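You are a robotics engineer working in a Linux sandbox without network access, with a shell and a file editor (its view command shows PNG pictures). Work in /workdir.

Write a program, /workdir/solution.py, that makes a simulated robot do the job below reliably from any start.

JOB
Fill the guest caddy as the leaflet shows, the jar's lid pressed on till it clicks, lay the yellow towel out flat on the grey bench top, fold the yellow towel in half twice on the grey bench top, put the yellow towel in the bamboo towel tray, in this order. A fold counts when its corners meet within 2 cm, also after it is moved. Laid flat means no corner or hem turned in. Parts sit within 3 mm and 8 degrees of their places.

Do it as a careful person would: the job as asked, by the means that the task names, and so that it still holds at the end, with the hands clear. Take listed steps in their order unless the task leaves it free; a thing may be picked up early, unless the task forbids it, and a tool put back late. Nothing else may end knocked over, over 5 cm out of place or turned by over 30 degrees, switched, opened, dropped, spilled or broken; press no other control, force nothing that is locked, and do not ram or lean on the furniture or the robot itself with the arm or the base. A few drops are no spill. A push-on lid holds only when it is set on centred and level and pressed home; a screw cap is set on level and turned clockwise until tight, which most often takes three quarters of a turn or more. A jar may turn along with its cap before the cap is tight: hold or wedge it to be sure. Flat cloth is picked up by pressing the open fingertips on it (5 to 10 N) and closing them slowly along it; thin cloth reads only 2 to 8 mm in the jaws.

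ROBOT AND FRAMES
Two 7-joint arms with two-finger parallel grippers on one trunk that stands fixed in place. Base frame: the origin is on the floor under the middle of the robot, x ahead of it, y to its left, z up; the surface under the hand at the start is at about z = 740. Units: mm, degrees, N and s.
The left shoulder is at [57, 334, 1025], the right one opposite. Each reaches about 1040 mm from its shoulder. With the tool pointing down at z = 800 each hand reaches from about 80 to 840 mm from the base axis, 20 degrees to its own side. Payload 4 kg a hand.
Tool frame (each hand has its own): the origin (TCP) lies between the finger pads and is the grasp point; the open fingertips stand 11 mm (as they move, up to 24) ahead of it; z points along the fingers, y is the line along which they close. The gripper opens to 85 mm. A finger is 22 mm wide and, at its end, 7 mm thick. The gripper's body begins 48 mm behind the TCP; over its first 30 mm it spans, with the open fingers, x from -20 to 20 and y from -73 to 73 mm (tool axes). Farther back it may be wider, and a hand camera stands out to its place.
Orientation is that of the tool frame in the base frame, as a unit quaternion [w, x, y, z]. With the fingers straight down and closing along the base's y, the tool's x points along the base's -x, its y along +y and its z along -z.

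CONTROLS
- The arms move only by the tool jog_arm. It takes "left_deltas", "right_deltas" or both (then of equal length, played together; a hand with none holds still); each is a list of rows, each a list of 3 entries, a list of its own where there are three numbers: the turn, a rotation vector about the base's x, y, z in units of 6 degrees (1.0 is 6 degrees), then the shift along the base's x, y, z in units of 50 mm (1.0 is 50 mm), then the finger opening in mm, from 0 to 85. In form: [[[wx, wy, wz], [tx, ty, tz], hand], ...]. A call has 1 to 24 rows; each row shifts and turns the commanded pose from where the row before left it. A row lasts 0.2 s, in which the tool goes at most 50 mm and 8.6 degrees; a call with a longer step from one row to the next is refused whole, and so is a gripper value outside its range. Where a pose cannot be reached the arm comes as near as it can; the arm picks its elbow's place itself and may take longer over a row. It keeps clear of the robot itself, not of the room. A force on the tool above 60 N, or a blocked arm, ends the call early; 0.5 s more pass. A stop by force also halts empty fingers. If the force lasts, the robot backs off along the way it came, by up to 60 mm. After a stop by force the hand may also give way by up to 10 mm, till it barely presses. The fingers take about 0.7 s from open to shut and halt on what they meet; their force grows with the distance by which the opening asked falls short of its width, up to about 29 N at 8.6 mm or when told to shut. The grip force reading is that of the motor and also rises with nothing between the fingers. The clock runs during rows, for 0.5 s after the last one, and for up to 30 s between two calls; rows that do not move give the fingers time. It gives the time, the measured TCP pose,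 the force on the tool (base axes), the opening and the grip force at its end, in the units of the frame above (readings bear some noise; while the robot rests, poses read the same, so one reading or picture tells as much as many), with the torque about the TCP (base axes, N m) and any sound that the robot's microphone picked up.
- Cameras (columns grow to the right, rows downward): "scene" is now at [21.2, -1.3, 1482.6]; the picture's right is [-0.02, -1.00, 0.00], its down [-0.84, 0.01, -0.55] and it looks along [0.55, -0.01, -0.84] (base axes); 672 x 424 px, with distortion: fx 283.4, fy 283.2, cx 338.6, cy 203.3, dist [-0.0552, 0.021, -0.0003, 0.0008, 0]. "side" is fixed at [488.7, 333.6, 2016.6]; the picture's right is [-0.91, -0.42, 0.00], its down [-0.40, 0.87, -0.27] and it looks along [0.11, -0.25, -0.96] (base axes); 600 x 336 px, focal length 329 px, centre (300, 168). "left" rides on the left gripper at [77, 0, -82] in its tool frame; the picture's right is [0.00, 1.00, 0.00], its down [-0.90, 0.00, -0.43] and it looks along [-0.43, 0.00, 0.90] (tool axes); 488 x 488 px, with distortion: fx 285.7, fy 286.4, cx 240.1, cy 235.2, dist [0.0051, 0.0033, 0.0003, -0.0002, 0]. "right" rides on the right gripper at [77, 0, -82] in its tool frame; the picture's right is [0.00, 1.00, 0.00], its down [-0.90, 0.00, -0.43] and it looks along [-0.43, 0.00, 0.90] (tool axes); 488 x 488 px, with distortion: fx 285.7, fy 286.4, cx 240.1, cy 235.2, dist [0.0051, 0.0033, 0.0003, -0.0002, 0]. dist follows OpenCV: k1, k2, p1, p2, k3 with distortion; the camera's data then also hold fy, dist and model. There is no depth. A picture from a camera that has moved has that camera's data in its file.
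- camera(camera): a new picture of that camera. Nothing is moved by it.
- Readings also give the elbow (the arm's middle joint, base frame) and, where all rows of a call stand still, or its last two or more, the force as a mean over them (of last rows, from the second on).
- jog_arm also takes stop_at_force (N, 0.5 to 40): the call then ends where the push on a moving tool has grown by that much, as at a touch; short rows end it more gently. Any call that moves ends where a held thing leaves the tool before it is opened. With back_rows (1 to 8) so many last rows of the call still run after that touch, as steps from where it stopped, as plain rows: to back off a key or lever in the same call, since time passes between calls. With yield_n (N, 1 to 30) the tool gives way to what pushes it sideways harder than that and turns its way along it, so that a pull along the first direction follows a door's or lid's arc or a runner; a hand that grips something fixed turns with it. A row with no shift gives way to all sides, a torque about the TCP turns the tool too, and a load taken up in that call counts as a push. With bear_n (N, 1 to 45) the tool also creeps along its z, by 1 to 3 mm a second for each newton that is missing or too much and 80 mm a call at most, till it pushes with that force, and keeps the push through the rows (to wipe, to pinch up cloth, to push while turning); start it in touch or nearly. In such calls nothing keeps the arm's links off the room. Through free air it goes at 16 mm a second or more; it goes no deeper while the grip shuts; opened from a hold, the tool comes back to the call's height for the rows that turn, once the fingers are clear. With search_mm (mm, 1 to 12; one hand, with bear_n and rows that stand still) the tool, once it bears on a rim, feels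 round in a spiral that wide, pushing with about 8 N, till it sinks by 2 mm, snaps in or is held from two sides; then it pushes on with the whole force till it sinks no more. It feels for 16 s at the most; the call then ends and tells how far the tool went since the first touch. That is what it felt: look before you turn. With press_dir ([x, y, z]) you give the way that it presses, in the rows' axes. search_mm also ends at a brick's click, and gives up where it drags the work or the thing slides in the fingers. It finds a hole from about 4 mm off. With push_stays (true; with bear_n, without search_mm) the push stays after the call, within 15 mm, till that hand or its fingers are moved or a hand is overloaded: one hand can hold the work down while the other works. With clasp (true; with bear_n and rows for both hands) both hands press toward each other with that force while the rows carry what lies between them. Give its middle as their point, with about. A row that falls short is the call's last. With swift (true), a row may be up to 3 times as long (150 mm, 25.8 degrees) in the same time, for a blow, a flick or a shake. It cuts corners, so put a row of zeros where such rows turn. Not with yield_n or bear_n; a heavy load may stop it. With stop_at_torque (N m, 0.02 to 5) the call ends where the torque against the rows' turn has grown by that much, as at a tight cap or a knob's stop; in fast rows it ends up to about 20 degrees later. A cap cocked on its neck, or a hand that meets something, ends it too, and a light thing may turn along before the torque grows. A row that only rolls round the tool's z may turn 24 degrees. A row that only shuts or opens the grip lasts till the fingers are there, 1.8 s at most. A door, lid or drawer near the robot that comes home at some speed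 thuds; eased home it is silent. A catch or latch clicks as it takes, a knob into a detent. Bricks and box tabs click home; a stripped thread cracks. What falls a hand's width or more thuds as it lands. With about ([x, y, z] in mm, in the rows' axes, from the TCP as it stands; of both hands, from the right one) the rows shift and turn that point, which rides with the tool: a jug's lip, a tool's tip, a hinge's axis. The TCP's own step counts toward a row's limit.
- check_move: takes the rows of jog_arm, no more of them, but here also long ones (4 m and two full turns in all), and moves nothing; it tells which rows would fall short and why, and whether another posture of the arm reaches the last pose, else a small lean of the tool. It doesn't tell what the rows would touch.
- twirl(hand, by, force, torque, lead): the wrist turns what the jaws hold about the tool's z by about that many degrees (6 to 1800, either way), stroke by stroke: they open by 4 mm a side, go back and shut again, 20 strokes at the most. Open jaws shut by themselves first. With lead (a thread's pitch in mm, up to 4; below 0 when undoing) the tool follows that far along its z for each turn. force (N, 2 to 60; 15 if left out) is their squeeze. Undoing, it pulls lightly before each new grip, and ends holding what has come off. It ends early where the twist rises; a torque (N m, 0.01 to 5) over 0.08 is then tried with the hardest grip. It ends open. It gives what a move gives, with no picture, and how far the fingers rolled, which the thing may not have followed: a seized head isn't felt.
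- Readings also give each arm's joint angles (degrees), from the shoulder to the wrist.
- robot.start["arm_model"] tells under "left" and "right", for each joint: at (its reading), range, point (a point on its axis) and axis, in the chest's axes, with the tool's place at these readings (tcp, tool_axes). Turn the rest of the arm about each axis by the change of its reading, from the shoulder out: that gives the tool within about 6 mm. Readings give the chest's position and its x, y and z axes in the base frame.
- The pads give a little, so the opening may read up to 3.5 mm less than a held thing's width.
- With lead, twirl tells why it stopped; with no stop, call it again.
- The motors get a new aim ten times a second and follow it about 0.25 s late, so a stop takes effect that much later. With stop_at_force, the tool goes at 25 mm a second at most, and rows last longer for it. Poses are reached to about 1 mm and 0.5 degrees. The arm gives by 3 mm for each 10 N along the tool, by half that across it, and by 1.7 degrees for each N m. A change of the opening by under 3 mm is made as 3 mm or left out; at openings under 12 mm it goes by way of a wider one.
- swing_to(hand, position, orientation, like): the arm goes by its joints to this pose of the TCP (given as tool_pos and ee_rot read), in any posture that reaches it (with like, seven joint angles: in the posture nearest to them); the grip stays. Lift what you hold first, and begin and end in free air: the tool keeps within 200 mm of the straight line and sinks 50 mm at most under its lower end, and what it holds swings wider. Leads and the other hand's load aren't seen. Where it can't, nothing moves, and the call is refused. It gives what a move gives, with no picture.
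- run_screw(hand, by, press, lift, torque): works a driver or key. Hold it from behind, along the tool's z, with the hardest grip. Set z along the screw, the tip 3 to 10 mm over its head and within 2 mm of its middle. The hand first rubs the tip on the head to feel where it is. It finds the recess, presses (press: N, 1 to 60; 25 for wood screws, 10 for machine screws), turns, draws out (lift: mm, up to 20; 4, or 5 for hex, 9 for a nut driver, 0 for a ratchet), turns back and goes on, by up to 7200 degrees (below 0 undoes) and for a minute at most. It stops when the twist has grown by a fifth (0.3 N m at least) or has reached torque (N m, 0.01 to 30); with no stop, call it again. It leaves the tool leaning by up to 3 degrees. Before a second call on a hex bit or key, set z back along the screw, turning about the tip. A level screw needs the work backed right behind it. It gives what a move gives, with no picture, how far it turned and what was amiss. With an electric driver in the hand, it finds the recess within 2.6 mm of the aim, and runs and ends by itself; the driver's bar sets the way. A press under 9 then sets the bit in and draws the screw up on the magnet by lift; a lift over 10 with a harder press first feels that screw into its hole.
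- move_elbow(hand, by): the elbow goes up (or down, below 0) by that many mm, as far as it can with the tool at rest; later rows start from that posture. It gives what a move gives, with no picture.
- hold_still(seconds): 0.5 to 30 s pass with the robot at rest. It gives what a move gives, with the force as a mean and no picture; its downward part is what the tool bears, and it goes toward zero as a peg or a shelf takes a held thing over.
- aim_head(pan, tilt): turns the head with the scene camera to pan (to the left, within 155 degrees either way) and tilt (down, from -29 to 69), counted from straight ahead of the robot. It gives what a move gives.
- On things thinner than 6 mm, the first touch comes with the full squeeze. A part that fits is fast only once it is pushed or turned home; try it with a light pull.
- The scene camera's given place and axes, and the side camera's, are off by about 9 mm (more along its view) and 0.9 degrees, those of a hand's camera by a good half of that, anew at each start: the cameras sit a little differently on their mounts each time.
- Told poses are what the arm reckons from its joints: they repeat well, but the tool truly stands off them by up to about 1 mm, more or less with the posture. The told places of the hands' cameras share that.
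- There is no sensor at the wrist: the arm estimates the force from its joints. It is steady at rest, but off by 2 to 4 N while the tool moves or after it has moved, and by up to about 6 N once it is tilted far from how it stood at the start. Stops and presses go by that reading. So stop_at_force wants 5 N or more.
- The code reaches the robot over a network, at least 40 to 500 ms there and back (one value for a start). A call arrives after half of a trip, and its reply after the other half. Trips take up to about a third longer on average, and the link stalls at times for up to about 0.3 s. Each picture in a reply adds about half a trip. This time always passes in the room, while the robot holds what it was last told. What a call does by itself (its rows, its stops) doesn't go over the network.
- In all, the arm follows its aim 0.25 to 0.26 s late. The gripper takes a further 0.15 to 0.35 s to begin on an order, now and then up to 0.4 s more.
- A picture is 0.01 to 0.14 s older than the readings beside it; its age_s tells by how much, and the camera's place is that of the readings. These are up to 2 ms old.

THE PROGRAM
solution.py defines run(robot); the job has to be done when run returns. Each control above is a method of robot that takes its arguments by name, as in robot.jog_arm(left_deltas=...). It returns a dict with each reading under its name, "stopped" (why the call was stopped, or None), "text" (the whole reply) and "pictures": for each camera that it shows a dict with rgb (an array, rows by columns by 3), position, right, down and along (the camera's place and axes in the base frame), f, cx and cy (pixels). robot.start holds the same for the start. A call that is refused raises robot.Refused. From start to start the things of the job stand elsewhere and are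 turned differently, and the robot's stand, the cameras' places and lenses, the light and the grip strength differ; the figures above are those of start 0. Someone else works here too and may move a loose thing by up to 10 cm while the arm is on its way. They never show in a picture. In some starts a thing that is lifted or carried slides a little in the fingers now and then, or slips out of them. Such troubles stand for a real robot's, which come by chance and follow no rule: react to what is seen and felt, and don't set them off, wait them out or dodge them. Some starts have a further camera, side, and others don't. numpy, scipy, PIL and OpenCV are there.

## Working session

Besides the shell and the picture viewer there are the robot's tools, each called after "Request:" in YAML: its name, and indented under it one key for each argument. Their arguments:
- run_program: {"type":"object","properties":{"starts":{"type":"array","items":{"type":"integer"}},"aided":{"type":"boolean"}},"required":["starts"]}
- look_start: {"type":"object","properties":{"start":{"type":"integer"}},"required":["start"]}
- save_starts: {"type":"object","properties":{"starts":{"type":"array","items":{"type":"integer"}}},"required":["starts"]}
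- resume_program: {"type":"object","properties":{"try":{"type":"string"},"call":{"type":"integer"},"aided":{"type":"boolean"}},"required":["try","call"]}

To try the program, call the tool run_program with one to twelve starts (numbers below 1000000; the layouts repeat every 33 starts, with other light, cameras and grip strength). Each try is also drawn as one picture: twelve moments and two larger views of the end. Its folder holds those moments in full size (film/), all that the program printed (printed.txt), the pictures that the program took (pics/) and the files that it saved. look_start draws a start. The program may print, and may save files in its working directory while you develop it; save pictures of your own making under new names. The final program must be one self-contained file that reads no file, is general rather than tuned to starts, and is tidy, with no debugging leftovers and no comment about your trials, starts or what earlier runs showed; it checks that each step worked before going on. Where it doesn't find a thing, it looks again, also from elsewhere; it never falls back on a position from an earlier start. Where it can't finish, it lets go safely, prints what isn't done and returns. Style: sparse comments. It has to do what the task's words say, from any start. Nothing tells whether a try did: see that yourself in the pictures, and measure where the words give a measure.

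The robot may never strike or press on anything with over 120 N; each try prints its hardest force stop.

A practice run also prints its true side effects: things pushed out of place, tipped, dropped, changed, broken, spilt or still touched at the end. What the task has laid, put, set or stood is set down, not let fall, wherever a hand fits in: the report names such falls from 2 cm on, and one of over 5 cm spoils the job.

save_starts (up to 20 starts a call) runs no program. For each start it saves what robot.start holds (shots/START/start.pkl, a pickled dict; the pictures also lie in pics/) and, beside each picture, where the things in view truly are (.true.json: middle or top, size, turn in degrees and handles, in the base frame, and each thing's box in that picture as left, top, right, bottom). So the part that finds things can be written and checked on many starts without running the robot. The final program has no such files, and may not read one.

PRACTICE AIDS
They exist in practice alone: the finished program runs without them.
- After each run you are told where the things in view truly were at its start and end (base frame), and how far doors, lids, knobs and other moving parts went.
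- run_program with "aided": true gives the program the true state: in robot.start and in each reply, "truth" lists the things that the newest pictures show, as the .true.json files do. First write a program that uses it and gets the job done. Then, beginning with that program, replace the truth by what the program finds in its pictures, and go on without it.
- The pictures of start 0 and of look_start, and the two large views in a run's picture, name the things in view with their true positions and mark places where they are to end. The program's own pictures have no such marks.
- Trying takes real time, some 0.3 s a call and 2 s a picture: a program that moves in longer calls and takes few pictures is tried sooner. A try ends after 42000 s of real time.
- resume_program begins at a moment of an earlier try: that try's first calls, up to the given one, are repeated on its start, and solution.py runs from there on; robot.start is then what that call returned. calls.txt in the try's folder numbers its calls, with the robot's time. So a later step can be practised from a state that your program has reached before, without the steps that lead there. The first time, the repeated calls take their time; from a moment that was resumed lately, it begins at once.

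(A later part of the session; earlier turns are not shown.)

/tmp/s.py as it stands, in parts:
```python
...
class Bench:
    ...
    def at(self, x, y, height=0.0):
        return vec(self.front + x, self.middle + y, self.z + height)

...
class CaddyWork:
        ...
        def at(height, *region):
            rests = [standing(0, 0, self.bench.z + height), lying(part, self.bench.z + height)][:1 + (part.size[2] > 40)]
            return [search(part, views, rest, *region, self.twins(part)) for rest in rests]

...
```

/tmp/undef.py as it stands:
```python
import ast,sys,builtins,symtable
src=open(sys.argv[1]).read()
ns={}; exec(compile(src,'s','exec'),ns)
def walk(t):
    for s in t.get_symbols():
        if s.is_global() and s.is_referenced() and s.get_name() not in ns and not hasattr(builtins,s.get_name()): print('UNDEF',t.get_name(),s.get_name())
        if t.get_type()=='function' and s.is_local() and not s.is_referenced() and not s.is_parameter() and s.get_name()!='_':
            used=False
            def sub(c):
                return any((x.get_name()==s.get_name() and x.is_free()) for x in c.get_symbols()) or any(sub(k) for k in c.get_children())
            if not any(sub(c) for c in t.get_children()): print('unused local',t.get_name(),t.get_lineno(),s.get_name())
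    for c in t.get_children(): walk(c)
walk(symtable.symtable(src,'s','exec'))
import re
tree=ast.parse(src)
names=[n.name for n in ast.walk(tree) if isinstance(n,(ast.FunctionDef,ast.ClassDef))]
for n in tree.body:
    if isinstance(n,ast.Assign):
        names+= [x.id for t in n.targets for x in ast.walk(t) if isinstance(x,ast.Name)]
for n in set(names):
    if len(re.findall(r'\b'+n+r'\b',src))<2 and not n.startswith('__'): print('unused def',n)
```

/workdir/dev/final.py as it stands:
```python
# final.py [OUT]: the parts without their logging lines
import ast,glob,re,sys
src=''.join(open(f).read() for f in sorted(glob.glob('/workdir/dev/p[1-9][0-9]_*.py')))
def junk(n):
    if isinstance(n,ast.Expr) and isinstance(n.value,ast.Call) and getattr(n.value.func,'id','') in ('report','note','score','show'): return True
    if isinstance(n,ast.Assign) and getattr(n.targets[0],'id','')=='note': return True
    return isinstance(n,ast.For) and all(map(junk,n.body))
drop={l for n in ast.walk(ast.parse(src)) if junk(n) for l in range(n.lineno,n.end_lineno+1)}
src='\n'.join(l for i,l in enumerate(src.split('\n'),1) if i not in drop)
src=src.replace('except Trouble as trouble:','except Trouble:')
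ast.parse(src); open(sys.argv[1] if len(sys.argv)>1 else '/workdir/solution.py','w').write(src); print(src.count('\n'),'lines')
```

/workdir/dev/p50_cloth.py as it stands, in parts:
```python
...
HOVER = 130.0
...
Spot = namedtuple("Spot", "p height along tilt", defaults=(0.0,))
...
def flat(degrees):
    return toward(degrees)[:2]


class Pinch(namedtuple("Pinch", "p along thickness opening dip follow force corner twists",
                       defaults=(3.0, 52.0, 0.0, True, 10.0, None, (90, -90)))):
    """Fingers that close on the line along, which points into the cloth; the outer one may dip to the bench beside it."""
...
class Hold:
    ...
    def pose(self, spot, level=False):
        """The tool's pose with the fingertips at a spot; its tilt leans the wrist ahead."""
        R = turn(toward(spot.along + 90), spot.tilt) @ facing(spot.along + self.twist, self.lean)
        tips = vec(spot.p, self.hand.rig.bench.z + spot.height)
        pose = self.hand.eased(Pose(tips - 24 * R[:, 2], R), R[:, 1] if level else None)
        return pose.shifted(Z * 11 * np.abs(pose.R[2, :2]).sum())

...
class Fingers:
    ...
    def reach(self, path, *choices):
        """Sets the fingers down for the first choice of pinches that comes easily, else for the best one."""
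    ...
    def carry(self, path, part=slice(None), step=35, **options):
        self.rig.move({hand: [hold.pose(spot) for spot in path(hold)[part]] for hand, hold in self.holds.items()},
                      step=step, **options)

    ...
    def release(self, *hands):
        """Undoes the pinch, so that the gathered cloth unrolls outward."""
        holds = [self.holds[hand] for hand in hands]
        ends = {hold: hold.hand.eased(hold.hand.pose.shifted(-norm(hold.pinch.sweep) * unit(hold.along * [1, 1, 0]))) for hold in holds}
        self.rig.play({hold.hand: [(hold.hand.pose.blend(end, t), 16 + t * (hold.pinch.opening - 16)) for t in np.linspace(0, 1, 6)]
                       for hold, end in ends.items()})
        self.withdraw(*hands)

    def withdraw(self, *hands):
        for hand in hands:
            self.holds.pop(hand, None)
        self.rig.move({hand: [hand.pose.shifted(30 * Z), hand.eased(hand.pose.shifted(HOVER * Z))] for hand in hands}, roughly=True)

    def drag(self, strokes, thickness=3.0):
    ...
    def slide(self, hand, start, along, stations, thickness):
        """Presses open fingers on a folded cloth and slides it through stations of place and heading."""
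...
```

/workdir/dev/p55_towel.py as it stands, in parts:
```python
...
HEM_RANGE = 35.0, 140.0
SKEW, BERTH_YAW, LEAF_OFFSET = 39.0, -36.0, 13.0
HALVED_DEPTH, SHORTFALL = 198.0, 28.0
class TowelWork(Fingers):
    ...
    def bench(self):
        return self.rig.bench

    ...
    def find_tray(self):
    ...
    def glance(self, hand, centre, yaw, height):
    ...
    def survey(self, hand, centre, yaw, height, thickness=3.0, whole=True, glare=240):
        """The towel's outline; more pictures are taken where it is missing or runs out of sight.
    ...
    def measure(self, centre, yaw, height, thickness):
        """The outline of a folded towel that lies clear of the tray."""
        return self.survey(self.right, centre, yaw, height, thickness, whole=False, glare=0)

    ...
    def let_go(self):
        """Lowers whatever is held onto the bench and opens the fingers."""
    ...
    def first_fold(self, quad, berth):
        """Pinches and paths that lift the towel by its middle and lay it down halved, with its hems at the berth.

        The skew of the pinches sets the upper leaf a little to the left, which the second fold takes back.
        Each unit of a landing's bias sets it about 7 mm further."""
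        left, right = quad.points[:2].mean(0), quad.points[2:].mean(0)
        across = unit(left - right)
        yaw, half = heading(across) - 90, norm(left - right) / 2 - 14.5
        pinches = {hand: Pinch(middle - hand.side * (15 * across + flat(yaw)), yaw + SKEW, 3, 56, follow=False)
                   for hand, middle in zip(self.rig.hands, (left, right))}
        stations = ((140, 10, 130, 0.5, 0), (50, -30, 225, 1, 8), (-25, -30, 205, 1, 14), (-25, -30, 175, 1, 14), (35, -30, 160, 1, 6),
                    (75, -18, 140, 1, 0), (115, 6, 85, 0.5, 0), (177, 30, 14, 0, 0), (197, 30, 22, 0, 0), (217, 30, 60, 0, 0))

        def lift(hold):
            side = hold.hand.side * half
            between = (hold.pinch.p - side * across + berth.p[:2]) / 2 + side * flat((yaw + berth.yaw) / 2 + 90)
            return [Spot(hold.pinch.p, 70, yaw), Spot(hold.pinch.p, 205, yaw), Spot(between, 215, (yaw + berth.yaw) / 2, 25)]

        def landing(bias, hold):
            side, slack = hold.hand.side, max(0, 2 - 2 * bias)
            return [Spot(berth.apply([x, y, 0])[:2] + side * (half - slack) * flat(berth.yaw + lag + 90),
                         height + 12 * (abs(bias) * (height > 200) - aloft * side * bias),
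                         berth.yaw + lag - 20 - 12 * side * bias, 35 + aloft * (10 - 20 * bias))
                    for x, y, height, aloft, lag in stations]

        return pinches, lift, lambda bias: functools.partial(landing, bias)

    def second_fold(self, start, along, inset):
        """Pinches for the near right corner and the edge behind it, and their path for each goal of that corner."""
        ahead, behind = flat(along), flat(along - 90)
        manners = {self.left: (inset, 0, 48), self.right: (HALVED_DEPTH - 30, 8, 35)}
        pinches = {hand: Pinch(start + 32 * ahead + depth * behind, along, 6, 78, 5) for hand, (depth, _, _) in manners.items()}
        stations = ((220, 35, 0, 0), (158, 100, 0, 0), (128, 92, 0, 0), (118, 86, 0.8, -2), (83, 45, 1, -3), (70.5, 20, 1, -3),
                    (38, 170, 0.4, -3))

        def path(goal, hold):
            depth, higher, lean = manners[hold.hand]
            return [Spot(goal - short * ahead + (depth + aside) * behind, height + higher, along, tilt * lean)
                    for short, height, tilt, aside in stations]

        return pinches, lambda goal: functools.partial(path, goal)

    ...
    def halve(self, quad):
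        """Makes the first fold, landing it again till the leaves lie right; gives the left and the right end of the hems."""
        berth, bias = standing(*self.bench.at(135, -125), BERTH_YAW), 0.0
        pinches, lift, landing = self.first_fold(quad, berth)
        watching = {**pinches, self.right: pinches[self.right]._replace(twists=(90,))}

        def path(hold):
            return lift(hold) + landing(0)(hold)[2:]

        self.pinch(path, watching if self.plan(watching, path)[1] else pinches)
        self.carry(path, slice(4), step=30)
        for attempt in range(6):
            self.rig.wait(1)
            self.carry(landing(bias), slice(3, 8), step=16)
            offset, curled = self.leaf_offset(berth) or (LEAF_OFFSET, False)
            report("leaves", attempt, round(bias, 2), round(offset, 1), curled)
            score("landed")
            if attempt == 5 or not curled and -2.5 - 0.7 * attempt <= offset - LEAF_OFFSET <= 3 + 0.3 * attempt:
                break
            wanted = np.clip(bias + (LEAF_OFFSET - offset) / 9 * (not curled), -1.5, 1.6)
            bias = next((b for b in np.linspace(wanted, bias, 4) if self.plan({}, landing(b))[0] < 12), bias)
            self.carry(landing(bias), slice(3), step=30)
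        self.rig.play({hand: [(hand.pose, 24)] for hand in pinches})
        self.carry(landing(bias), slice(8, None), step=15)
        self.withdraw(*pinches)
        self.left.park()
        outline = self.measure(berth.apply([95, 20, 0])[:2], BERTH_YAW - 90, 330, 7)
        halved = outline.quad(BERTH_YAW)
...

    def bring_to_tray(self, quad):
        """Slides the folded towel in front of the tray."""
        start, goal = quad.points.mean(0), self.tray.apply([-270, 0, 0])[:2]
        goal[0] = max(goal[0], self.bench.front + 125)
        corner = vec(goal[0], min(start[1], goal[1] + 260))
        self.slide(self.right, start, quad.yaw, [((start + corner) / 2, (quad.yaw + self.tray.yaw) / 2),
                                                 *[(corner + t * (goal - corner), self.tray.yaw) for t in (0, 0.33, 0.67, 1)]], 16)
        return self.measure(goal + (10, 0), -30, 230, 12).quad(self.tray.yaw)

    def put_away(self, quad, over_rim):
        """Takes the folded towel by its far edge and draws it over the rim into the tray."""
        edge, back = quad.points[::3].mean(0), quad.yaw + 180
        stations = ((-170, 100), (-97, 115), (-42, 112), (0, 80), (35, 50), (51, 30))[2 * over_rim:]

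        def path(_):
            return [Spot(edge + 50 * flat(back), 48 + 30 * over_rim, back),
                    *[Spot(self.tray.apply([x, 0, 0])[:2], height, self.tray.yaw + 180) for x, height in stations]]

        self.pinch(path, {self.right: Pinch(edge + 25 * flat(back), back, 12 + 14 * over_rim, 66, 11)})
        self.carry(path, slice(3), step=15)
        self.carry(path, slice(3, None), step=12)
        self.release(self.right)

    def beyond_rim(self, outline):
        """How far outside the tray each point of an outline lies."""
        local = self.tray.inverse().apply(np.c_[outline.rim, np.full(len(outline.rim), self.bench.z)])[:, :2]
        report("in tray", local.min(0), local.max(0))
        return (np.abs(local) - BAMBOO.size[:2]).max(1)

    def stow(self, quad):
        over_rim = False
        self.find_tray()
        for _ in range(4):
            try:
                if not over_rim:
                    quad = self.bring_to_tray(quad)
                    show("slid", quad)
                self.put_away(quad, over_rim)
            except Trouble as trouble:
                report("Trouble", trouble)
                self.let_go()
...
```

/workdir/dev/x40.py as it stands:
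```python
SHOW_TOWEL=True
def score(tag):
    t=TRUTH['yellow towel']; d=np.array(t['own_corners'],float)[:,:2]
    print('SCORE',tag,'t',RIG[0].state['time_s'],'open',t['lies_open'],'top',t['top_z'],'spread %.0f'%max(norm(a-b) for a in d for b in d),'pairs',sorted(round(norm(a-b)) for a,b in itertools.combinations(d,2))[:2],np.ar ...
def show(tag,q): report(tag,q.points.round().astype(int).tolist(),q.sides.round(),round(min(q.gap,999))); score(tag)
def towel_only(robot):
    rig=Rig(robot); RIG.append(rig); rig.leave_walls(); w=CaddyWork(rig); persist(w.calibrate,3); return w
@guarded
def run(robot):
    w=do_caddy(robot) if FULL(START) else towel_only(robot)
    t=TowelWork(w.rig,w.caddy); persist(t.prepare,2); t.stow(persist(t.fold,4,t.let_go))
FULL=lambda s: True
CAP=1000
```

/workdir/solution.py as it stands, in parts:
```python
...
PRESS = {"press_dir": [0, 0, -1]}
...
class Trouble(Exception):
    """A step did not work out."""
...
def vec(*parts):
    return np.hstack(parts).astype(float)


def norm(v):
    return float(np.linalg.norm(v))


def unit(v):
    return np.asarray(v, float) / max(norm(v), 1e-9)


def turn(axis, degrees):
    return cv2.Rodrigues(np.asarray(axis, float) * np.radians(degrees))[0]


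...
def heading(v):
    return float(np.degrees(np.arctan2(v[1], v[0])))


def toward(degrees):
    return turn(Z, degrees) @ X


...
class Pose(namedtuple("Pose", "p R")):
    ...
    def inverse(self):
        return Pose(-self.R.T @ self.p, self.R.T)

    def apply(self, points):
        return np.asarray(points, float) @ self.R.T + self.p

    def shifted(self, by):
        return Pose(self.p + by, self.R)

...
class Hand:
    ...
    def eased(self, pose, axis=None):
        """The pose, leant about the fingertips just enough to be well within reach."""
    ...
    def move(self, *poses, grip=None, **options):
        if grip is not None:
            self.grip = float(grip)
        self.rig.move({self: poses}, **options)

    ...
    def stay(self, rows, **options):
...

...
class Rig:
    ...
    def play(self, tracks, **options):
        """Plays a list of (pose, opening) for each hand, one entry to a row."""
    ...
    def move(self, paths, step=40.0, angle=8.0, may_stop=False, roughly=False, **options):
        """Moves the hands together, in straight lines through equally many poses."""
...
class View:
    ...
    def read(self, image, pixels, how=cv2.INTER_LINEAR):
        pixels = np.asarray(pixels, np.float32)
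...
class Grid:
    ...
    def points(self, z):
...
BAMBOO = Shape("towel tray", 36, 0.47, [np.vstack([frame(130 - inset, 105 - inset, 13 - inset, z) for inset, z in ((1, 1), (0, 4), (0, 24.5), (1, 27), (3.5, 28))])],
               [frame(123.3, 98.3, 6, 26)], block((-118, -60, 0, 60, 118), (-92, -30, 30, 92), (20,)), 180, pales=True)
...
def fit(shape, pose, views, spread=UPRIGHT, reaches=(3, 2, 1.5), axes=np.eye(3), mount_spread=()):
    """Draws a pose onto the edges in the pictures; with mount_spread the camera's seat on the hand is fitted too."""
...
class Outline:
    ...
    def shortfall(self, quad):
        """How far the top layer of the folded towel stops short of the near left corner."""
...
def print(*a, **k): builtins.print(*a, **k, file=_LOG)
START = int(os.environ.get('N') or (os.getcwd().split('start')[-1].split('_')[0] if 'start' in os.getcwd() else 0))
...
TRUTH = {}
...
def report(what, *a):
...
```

```bash
cd /workdir; cp dev/p55_towel.py dev/old12_p55.py; cp dev/p50_cloth.py dev/old12_p50.py; python3 - <<'E'
p='dev/p55_towel.py'; s=open(p).read()
def rep(a,b):
    global s
    assert s.count(a)==1,(a,s.count(a)); s=s.replace(a,b)
rep("39.0, -36.0, 13.0","39.0, -36.0, 15.0")
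rep("Pinch(middle - hand.side * (15 * across + flat(yaw)), yaw + SKEW, 3, 56, follow=False)","Pinch(middle - hand.side * 15 * across - (2 + hand.side) * flat(yaw), yaw + SKEW, 3, 56, follow=False)")
rep("(83, 45, 1, -3), (70.5, 20, 1, -3),\n                    (38, 170, 0.4, -3))","(83, 45, 1, -2), (70.5, 20, 1, -2),\n                    (38, 170, 0.4, -2))")
rep("BERTH_YAW), 0.0\n","BERTH_YAW), 0.2\n")
rep("return lift(hold) + landing(0)(hold)[2:]","return lift(hold) + landing(bias)(hold)[2:]")
rep("-2.5 - 0.7 * attempt <= offset - LEAF_OFFSET <= 3 + 0.3 * attempt","-2.5 - 0.6 * attempt <= offset - LEAF_OFFSET <= 2.5 + 0.3 * attempt")
rep("(LEAF_OFFSET - offset) / 9 *","(LEAF_OFFSET - offset) / 8 *")
s=s[:s.index("    def bring_to_tray")]+'''    def bring_to_tray(self, quad):
        """Slides the folded towel to the left of the tray."""
        goal = self.tray.apply([0, 228, 0])[:2]
        for _ in range(3):
            start, turned = quad.points.mean(0), self.tray.yaw - quad.yaw
            self.slide(self.right, start, quad.yaw, [(start + t * (goal - start), quad.yaw + t * turned) for t in (0.25, 0.5, 0.75, 1)], 16)
            quad = self.measure(goal, -60, 230, 12).quad(quad.yaw + turned / 2)
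            show("slid", quad)
            if norm(quad.points.mean(0) - goal) < 30:
                break
        return quad

    def put_away(self, quad, over_rim):
        """Takes the folded towel by its last crease and draws it over the rim into the tray."""
        edge, back = quad.points[2:].mean(0), quad.yaw + 90
        stations = ((135, 75, 0), (85, 90, 0), (45, 88, 5), (12, 65, 12), (-12, 45, 18), (-22, 32, 20))[2 * over_rim:]

        def path(_):
            return [Spot(edge + 50 * flat(back), 48 + 30 * over_rim, back),
                    *[Spot(self.tray.apply([0, y, 0])[:2], height, self.tray.yaw + 90, tilt) for y, height, tilt in stations]]

        self.pinch(path, {self.right: Pinch(edge + 25 * flat(back), back, 14 + 12 * over_rim, 66, 12)})
        self.carry(path, slice(3), step=15)
        self.carry(path, slice(3, None), step=12)
        self.release(self.right)

    def even_up(self):
        """Nudges the towel's open side against the tray's wall, which lines its layers up."""
        start, *places = [self.tray.apply([-10, y, 0])[:2] for y in (0, 17, 34)]
        self.slide(self.right, start, self.tray.yaw, [(place, self.tray.yaw) for place in places], 22)

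    def overhang(self):
        """The towel's corners, and how far outside the tray each point of its outline lies."""
        sighting = fit(BAMBOO, self.tray, [self.glance(self.right, self.tray.p[:2], -40, 300)], [10, 10, 0, 0, 0, 4],
                       (16, 12, 9, 6, 4, 3, 2, 1.5))
        report("tray", BAMBOO, sighting)
        if sighting.support > 0.5:
            self.tray = sighting.pose
        outline = self.survey(self.right, self.tray.p[:2], -40, 300, 26, glare=np.inf)
        local = self.tray.inverse().apply(np.c_[outline.rim, np.full(len(outline.rim), self.bench.z)])[:, :2]
        report("in tray", local.min(0), local.max(0))
        score("tray")
        return outline.quad(self.tray.yaw), (np.abs(local) - BAMBOO.size[:2]).max(1)

    def stow(self, quad):
        inside = over_rim = False
        self.find_tray()
        for _ in range(5):
            evening = inside
            try:
                if evening:
                    self.even_up()
                else:
                    self.put_away(quad if over_rim else self.bring_to_tray(quad), over_rim)
            except Trouble as trouble:
                report("Trouble", trouble)
                self.let_go()
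            quad, beyond = self.overhang()
            inside, over_rim = beyond.max() < 10, beyond.min() < 0
            if inside and evening:
                break
        if not inside:
            raise Trouble("the towel is not all in the tray")
'''
open(p,'w').write(s)
p='dev/p50_cloth.py'; s=open(p).read()
rep('''        self.rig.move({hand: [hand.pose.shifted(30 * Z), hand.eased(hand.pose.shifted(HOVER * Z))] for hand in hands}, roughly=True)
''','''        paths = {hand: [hand.pose.shifted(30 * Z), hand.eased(hand.pose.shifted(HOVER * Z))] for hand in hands}
        self.rig.move(paths, may_stop=True, roughly=True)
        if self.rig.stopped:
            self.rig.move({hand: path[1:] for hand, path in paths.items()}, roughly=True)
''')
open(p,'w').write(s)
E
cat > dev/x53.py <<'E'
MOCK='V' in os.environ
IX=[0,3,2,1]
def corners(): return np.array(TRUTH['yellow towel']['own_corners'],float)
_score=score
def score(tag):
    if tag=='landed' and not MOCK:
        f=corners()[IX]; ac=unit((f[0]-f[3])*[1,1,0]); A=np.array([[ac[1],-ac[0],0],ac,Z]); l,r=A@(f[1]-f[0]),A@(f[2]-f[3])
        print('OFFS L %+.1f %+.1f %+.1f R %+.1f %+.1f %+.1f'%(*l,*r),'yaw %.1f'%(heading(ac)-90-BERTH_YAW))
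    else:
        _score(tag)
        if tag in ('slid','tray'): layers(tag,0)
_halve=TowelWork.halve
def halve(w,quad):
    if not MOCK: IX[:]=[int(np.linalg.norm(corners()[:,:2]-p,axis=1).argmin()) for p in quad.points]
    return _halve(w,quad)
TowelWork.halve=halve
def layers(tag,yaw,*more):
    if MOCK: return
    c=corners()[IX]; t=TRUTH['bamboo towel tray']; tc=vec(t.get('centre',t.get('top'))); r=(c[1:]-c[0])@turn(Z,yaw)
    print('LAY',tag.ljust(7),' '.join('%+3.0f%+3.0f%+3.0f,'%tuple(p) for p in r),'S%2.0f'%max(norm((a-b)[:2]) for a in c for b in c),'L1',(c[0]-tc*[1,1,0]).astype(int),'top',TRUTH['yellow towel']['top_z'],*more)
def tighten(w,quad,opening,force,stroke=12):
    far,corner,right,_=quad.points; hand=w.right; back=quad.yaw-90
    pinch=Pinch(corner+22*flat(quad.yaw)+(7+opening/2)*flat(back),back,17,opening,6.5,force=force)
    hold,=w.reach(lambda _:[Spot(pinch.p,20,back)],{hand:pinch})
    hand.stay(5,bear_n=force,**PRESS)
    steps=np.linspace(0,1,4)[1:]
    w.rig.play({hand:[(hand.pose.shifted(-went*stroke/2*toward(back)),opening-shut*stroke) for went,shut in zip([0,*steps,1,1],[*steps,1,1,1])]},bear_n=force,**PRESS)
    w.withdraw(hand)
    outline=w.measure(corner+60*flat(back)+85*flat(quad.yaw),quad.yaw-50,230,12); quad=outline.quad(quad.yaw)
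    layers('t%d/%d'%(opening,force),quad.yaw,'sh',round(outline.shortfall(quad)))
    return quad
_stow=TowelWork.stow
def stow(w,quad):
    layers('fold2',quad.yaw,'sh',round(w.shortfall))
    for opening,force in (((36,6),(36,10)),((52,6),(36,6)),((36,10),))[START%3]:
        try: quad=tighten(w,quad,opening,force)
        except Trouble as e: print('tighten',e); w.let_go()
    _stow(w,quad)
TowelWork.stow=stow
CAP=1180
E
cat dev/build.sh; cat dev/mockall.sh; dev/build.sh x8.py x40.py x53.py; tail -5 dev/x40.py; python3 /tmp/undef.py solution.py | grep -v 'unused local\|UNDEF top' | head
```

```text
#!/bin/bash
# build.sh EXPERIMENT : parts + dev logging + experiment
cd /workdir; cat dev/p[1-8][0-9]_*.py dev/dev_common.py $(for f in "$@"; do echo dev/$f; done) > solution.py
#!/bin/bash
# mockall.sh FAKE [starts] : plans of all layouts with the kinematic mock
cd /workdir; cat solution.py dev/$1 > /tmp/s.py; shift
one(){ V=0 N=$1 python3 dev/mock.py $1 /tmp/s.py > /tmp/mock_$1.txt 2>&1; }; export -f one
echo ${@:-$(seq 0 32)} | tr ' ' '\n' | OMP_NUM_THREADS=1 xargs -P2 -I{} bash -c 'one {}'
def run(robot):
    w=do_caddy(robot) if FULL(START) else towel_only(robot)
    t=TowelWork(w.rig,w.caddy); persist(t.prepare,2); t.stow(persist(t.fold,4,t.let_go))
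FULL=lambda s: True
CAP=1000
wall clock 1798748122.77037
unused def truth_bench
```

```bash
cd /workdir; cat dev/fake40.py | cut -c1-220; time dev/mockall.sh fake40.py 3 16 17 24; for n in 3 16 17 24; do grep -E 'LIMIT|ARMS|Error|Trouble|done|tighten' /tmp/mock_$n.txt | cut -c1-160| head -6; done; tail -30 /tmp/mock_16.txt | cut -c1-170
```

```text
def _true(sh):
    t=TRUTH[NAMES[sh.name]]; return standing(*t['centre'][:2],t['foot_top_z'][0],t['yaw'] if sh.period else 0)
LYING={int(k):v for k,v in [a.split(':') for a in os.environ.get('LY','').split()]}
def search(sh,views,rest,centre=None,*a,**k):
    if centre is not None and sh is not CADDY: return Sighting(rest.shifted(centre*[1,1,0]),1,1,1)
    if sh.size[2]>40 and os.environ.get('LY2'):
        r=np.random.default_rng(START+int(sh.hue)); b=RIG[0].bench
        return Sighting(standing(*b.at(r.uniform(120,260),r.uniform(150,480))[:2],0,r.uniform(0,360))@Pose(vec(-sh.size[2]/2,0,740+sh.size[0]),turn(Y,90)),1,1,1) if sh.name==os.environ['LY2'] else Sighting(_true(sh),1,1,
    return Sighting(_true(sh),1,1,1)
def fit(sh,pose,*a,**k): return Sighting(pose,1,1,1)
def find_bench(*v):
    b=TRUTH['grey bench top']['top']; return Bench(b[0]-390,b[1]+570,740.)
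_sg=Hand.set_grip
def _set(h,o):
    _sg(h,o)
    if o==0: h.rig.state['left_opening']=W[0]
Hand.set_grip=_set
CaddyWork.holding=lambda s,g: True
CaddyWork.clicked=lambda s: s.hand.pose.p[2]<830 or getattr(s,'_c',0) 
_pl=CaddyWork.press_lid
def _pl2(s): s._c=0; CaddyWork.clicked=lambda s: True; _pl(s)
CaddyWork.press_lid=_pl2
_plan=CaddyWork.choose; W=[0]
def _p(s,part,aside):
    t=_plan(s,part,aside); W[0]=t.grip.width; return t
CaddyWork.choose=_p
SHOW_TOWEL=False
_n=[0]; B=[]
def _poly(pts):
    pts=np.array(pts,float); rim=np.vstack([np.linspace(a,b,200)[:-1] for a,b in zip(pts,np.roll(pts,-1,0))]); return Outline(rim,np.zeros(len(rim)),Grid(0,900,-700,700,3),np.zeros((301,467)))
_s8=search
def search(shape,views,*a,**k): return Sighting(standing(*views[0].hand.rig.bench.at(420,-440)),1,1,1) if shape is BAMBOO else _s8(shape,views,*a,**k)
def fit(shape,pose,*a,**k): return Sighting(pose,1,1,1)
def _survey(w,hand,centre,yaw,height,thickness=3,whole=True,glare=0):
    w.glance(hand,centre,yaw,height); i=_n[0]; _n[0]+=1; at=w.at
    rect=lambda x0,x1,y0,y1:_poly([at(x1,y1),at(x0,y1),at(x0,y0),at(x1,y0)])
    if i==0:
        c=vec(TRUTH['yellow towel']['own_corners'][2][:2]); return _poly([c,c+100*flat(15),c+[220,120],c+[150,200],c+[60,190],c+100*flat(105)])
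    if i==1:
        A=w.holds[w.right].place; h=heading(centre-A); t=A+455*flat(h); return _poly([A,t+110*flat(h-135),t,t+110*flat(h+135)])
    if i==2: return _poly([at(70,235),at(70,-255),at(305,235-176)])
    if i==3: return rect(110,490,-147,147)
    if i==4: return rect(35,415,-147,147) 
    if i==5: return _poly([at(532,110),at(495,147),at(140,147),at(140,-147),at(532,-147)])
    if i==6: return rect(35,427,-147,147) if START%2 else rect(140,532,-147,147)
    P=standing(*w.bench.at(135,-125),BERTH_YAW); rr=lambda x0,x1,y0,y1:_poly(P.apply([(x1,y1,0),(x0,y1,0),(x0,y0,0),(x1,y0,0)])[:,:2])
    if i==7: return rr(0,200,-153,153)
    if i==8: return rr(0,205,-10,150)
    x,y=(vec(centre) if i==9 else w.tray.p[:2])-at(0,0)
    return rect(x-102,x+102,y-80,y+80)
TowelWork.survey=_survey

def see_towel(*a,**k): return None

_k=[0]
def _lo(w,berth):
    _k[0]+=1; e=berth.inverse().apply(w.right.pose.apply(CAMERA_AT)); print('eye',e.round()); return ((1 if START%2 else 26) if _k[0]<3 else 13,False)
TowelWork.leaf_offset=_lo
   !!!!! ARMS 25
  > Trouble the towel cannot be taken there
  > Trouble the towel cannot be taken there
  > Trouble the towel cannot be taken there
  > Trouble the towel cannot be taken there
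#324 jog_a t=0.0 w=38  r [ 679.7 -549.7  782. ] j[-32  67 -37  52  36  71  93] F[0. 0. 0.] o72.0  
#325 jog_a t=0.0 w=38 {'bear_n': 7, 'press_dir': [0, 0, -1]} r [ 679.7 -549.7  782. ] j[-32  67 -37  52  36  71  93] F[0. 0. 0.] o72.0  
#326 jog_a t=0.0 w=38 {'bear_n': 5, 'press_dir': [0, 0, -1]} r [ 679.9 -322.   782. ] j[-15  62 -36  64  35  64  69] F[0. 0. 0.] o72.0  
#327 jog_a t=0.0 w=38  r [ 679.9 -322.   912. ] j[-14  54 -39  55  31  80  73] F[0. 0. 0.] o72.0  
#328 jog_a t=0.0 w=38  r [ 672.5 -309.   970. ] j[-16  56 -48  43  30  94 105] F[0. 0. 0.] o85.0  
#329 camera right 
  > slid [[782, -470], [578, -470], [578, -630], [782, -630]] [204. 160. 204. 160.] 0
SCORE slid t 0.0 open 0.26 top 799.0 spread 262 pairs [104, 128] [[676, -97, 746], [591, -193, 759], [571, -324, 746], [766, -149, 763]]
  > Trouble the towel cannot be taken there
#330 jog_a t=0.0 w=38  r [ 664.5 -539.  1040.2] j[-32  54 -51  32  38 100 147] F[0. 0. 0.] o85.0  
#331 camera right 
  > tray towel tray [ 680. -550.  754.] yaw 0.0 q 1.00 1.00 1.00 err [0. 0. 8.] tilt None |
#332 jog_a t=0.0 w=38  r [ 664.5 -539.  1040.2] j[-32  54 -51  32  38 100 147] F[0. 0. 0.] o85.0  
#333 camera right 
  > in tray [-102.  -80.] [102.  80.]
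SCORE tray t 0.0 open 0.26 top 799.0 spread 262 pairs [104, 128] [[676, -97, 746], [591, -193, 759], [571, -324, 746], [766, -149, 763]]
  > plan 0.0 [('right', -90, 0, 72, array([ 670., -550.]))]
#334 jog_a t=0.0 w=39  r [ 669.7 -550.   918. ] j[-33  58 -41  44  34  86  95] F[0. 0. 0.] o72.0  
#335 jog_a t=0.0 w=39  r [ 669.7 -549.7  788. ] j[-34  66 -39  55  37  70  91] F[0. 0. 0.] o72.0  
#336 jog_a t=0.0 w=39 {'bear_n': 7, 'press_dir': [0, 0, -1]} r [ 669.7 -549.7  788. ] j[-34  66 -39  55  37  70  91] F[0. 0. 0.] o72.0  
#337 jog_a t=0.0 w=39 {'bear_n': 5, 'press_dir': [0, 0, -1]} r [ 669.9 -516.   788. ] j[-32  64 -38  58  37  68  87] F[0. 0. 0.] o72.0  
#338 jog_a t=0.0 w=39  r [ 669.9 -516.   918. ] j[-31  57 -41  48  34  84  91] F[0. 0. 0.] o72.0  
#339 jog_a t=0.0 w=39  r [ 663.8 -538.8 1039.9] j[-32  54 -51  32  38 100 147] F[0. 0. 0.] o85.0  
#340 camera right 
  > tray towel tray [ 680. -550.  754.] yaw 0.0 q 1.00 1.00 1.00 err [0. 0. 8.] tilt None |
#341 jog_a t=0.0 w=39  r [ 663.8 -538.8 1039.9] j[-32  54 -51  32  38 100 147] F[0. 0. 0.] o85.0  
#342 camera right 
  > in tray [-102.  -80.] [102.  80.]
SCORE tray t 0.0 open 0.26 top 799.0 spread 262 pairs [104, 128] [[676, -97, 746], [591, -193, 759], [571, -324, 746], [766, -149, 763]]
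38.63408660888672
real	1m36.941s
user	2m58.036s
sys	0m0.447s
```

```bash
cd /workdir; python3 - <<'E'
s=open('dev/fake40.py').read()
s=s.replace("if i==8: return rr(0,205,-10,150)\n    x,y=(vec(centre) if i==9 else w.tray.p[:2])-at(0,0)","if thickness==12 and yaw!=-60: return rr(0,205,-10,150)\n    x,y=(vec(centre) if thickness==12 else w.tray.p[:2])-at(0,0)")
s=s.replace("else 13,False","else 15,False")
open('dev/fake40.py','w').write(s)
E
dev/mockall.sh fake40.py 3 16 17 23; for n in 3 16 17 23; do echo == $n; grep -E 'LIMIT|ARMS|Error|Trouble|done|tighten' /tmp/mock_$n.txt | cut -c1-160| head -6; done; sed -n '/SCORE fold2/,$p' /tmp/mock_16.txt | grep -v camera| cut -c1-150 | head -48
```

```text
== 3
   !!!!! ARMS 25
== 16
== 17
== 23
SCORE fold2 t 0.0 open 0.26 top 799.0 spread 262 pairs [104, 128] [[676, -97, 746], [591, -193, 759], [571, -324, 746], [766, -149, 763]]
  > shortfall 0
  > plan 0.0 [('right', 90, 0, 52, array([ 481.6, -153.3]))]
#291 jog_a t=0.0 w=28  r [ 483.3 -151.1  909.8] j[ -4  42 -51  89  34  72  91] F[0. 0. 0.] o52.0  
#292 jog_a t=0.0 w=28  r [ 482.5 -151.1  779.6] j[ -1  52 -43  96  44  57  83] F[0. 0. 0.] o52.0  
#293 jog_a t=0.0 w=28 {'bear_n': 6, 'press_dir': [0, 0, -1]} r [ 482.5 -151.1  779.6] j[ -1  52 -43  96  44  57  83] F[0. 0. 0.] o52.0  
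#294 jog_a t=0.0 w=28 {'bear_n': 6, 'press_dir': [0, 0, -1]} r [ 486.  -146.3  779.6] j[  0  53 -43  95  44  57  83] F[0. 0. 0.] o40.0  
#295 jog_a t=0.0 w=28  r [ 486.  -146.3  909.6] j[ -4  42 -50  88  35  73  90] F[0. 0. 0.] o40.0  
#296 jog_a t=0.0 w=28  r [ 515.8 -197.3  970.1] j[-18  33 -46  88  17  67  64] F[0. 0. 0.] o85.0  
  > plan 0.0 [('right', 90, 0, 36, array([ 486.3, -146.8]))]
#298 jog_a t=0.0 w=28  r [ 488.5 -143.8  909.6] j[ -2  44 -50  85  35  76  90] F[0. 0. 0.] o36.0  
#299 jog_a t=0.0 w=28  r [ 487.8 -143.9  779.5] j[  1  54 -43  92  43  61  83] F[0. 0. 0.] o36.0  
#300 jog_a t=0.0 w=28 {'bear_n': 6, 'press_dir': [0, 0, -1]} r [ 487.8 -143.9  779.5] j[  1  54 -43  92  43  61  83] F[0. 0. 0.] o36.0  
#301 jog_a t=0.0 w=28 {'bear_n': 6, 'press_dir': [0, 0, -1]} r [ 491.3 -139.   779.5] j[  2  55 -43  91  43  62  84] F[0. 0. 0.] o24.0  
#302 jog_a t=0.0 w=28  r [ 491.3 -139.   909.5] j[ -1  44 -50  84  35  77  90] F[0. 0. 0.] o24.0  
#303 jog_a t=0.0 w=29  r [ 515.8 -197.3  970.1] j[-18  33 -46  88  17  67  64] F[0. 0. 0.] o85.0  
#305 jog_a t=0.0 w=29  r [ 636.  -513.1 1046.7] j[-37  42 -51  60  40  82 135] F[0. 0. 0.] o85.0  
#307 jog_a t=0.0 w=29  r [ 537.6 -229.9 1209.8] j[-17  27 -49  50  14 101  68] F[0. 0. 0.] o85.0  
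  > tray towel tray [ 680. -550.  754.] yaw 0.0 q 1.00 1.00 1.00 err [0. 0. 8.] tilt None |
  > plan 0.0 [('right', -90, 0, 72, array([ 519.1, -238.6]))]
#309 jog_a t=0.0 w=29  r [ 519.1 -238.6  912. ] j[-11  34 -34  93  21  60  25] F[0. 0. 0.] o72.0  
#310 jog_a t=0.0 w=29  r [ 518.4 -238.5  782.1] j[ -6  45 -27 101  29  41  18] F[0. 0. 0.] o72.0  
#311 jog_a t=0.0 w=29 {'bear_n': 7, 'press_dir': [0, 0, -1]} r [ 518.4 -238.5  782.1] j[ -6  45 -27 101  29  41  18] F[0. 0. 0.] o72.0  
#312 jog_a t=0.0 w=29 {'bear_n': 5, 'press_dir': [0, 0, -1]} r [ 679.7 -322.2  782. ] j[-15  62 -37  64  36  64  68] F[0. 0. 0.] o72.0  
#313 jog_a t=0.0 w=29  r [ 679.7 -322.2  912. ] j[-15  54 -40  55  32  80  72] F[0. 0. 0.] o72.0  
#314 jog_a t=0.0 w=29  r [ 672.5 -309.   970. ] j[-16  56 -49  43  31  94 105] F[0. 0. 0.] o85.0  
  > slid [[782, -242], [578, -242], [578, -402], [782, -402]] [204. 160. 204. 160.] 0
SCORE slid t 0.0 open 0.26 top 799.0 spread 262 pairs [104, 128] [[676, -97, 746], [591, -193, 759], [571, -324, 746], [766, -149, 763]]
  > plan 0.0 [('right', 90, 0, 66, array([ 680., -377.]))]
#316 jog_a t=0.0 w=29  r [ 680.  -381.1  903.7] j[-20  53 -27  54  12  77   0] F[0. 0. 0.] o66.0  
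#317 jog_a t=0.0 w=29  r [ 679.6 -380.8  773.7] j[-20  62 -25  62  14  61   0] F[0. 0. 0.] o66.0  
#318 jog_a t=0.0 w=29 {'bear_n': 10.0, 'press_dir': [0, 0, -1]} r [ 679.6 -380.8  773.7] j[-20  62 -25  62  14  61   0] F[0. 0. 0.] o66.0  
#319 jog_a t=0.0 w=29 {'bear_n': 10.0, 'press_dir': [0, 0, -1]} r [ 679.6 -351.8  773.7] j[-18  61 -25  63  14  60  -2] F[0. 0. 0.] o6.5  
  > pinched [6.5]
#320 jog_a t=0.0 w=29  r [ 679.8 -465.   854. ] j[-21  56 -21  56  18  71   3] F[0. 0. 0.] o6.5  
#321 jog_a t=0.0 w=29  r [ 680.  -563.7  798.4] j[-16  59  -9  61  32  61  -5] F[0. 0. 0.] o6.5  
#322 jog_a t=0.0 w=29  r [ 679.9 -592.7  798.4] j[-18  60  -9  58  32  61  -2] F[0. 0. 0.] o66.0  
#323 jog_a t=0.0 w=29  r [ 679.9 -592.7  928.4] j[-18  53 -11  49  29  76   5] F[0. 0. 0.] o66.0  
#324 jog_a t=0.0 w=29  r [ 664.6 -539.  1040.2] j[-31  54 -47  32  35  99 148] F[0. 0. 0.] o85.0  
  > tray towel tray [ 680. -550.  754.] yaw 0.0 q 1.00 1.00 1.00 err [0. 0. 8.] tilt None |
#326 jog_a t=0.0 w=29  r [ 664.6 -539.  1040.2] j[-31  54 -47  32  35  99 148] F[0. 0. 0.] o85.0  
  > in tray [-102.  -80.] [102.  80.]
SCORE tray t 0.0 open 0.26 top 799.0 spread 262 pairs [104, 128] [[676, -97, 746], [591, -193, 759], [571, -324, 746], [766, -149, 763]]
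  > plan 0.0 [('right', -90, 0, 72, array([ 670., -550.]))]
#328 jog_a t=0.0 w=29  r [ 669.7 -550.   918. ] j[-32  58 -37  45  31  85  96] F[0. 0. 0.] o72.0  
#329 jog_a t=0.0 w=29  r [ 669.7 -549.7  788. ] j[-33  65 -35  55  34  69  93] F[0. 0. 0.] o72.0  
#330 jog_a t=0.0 w=29 {'bear_n': 7, 'press_dir': [0, 0, -1]} r [ 669.7 -549.7  788. ] j[-33  65 -35  55  34  69  93] F[0. 0. 0.] o72.0  
#331 jog_a t=0.0 w=29 {'bear_n': 5, 'press_dir': [0, 0, -1]} r [ 669.9 -516.   788. ] j[-31  64 -35  58  34  67  89] F[0. 0. 0.] o72.0  
```

```bash
cd /workdir; sed -i 's/hand.stay(5,bear_n=force/hand.stay(6,bear_n=force/' dev/x53.py; dev/build.sh x8.py x40.py x53.py; python3 -c "import ast;ast.parse(open('solution.py').read())"; python3 dev/final.py /tmp/final.py && cp /tmp/final.py final_v2_untested.py
```

```text
2177 lines
```

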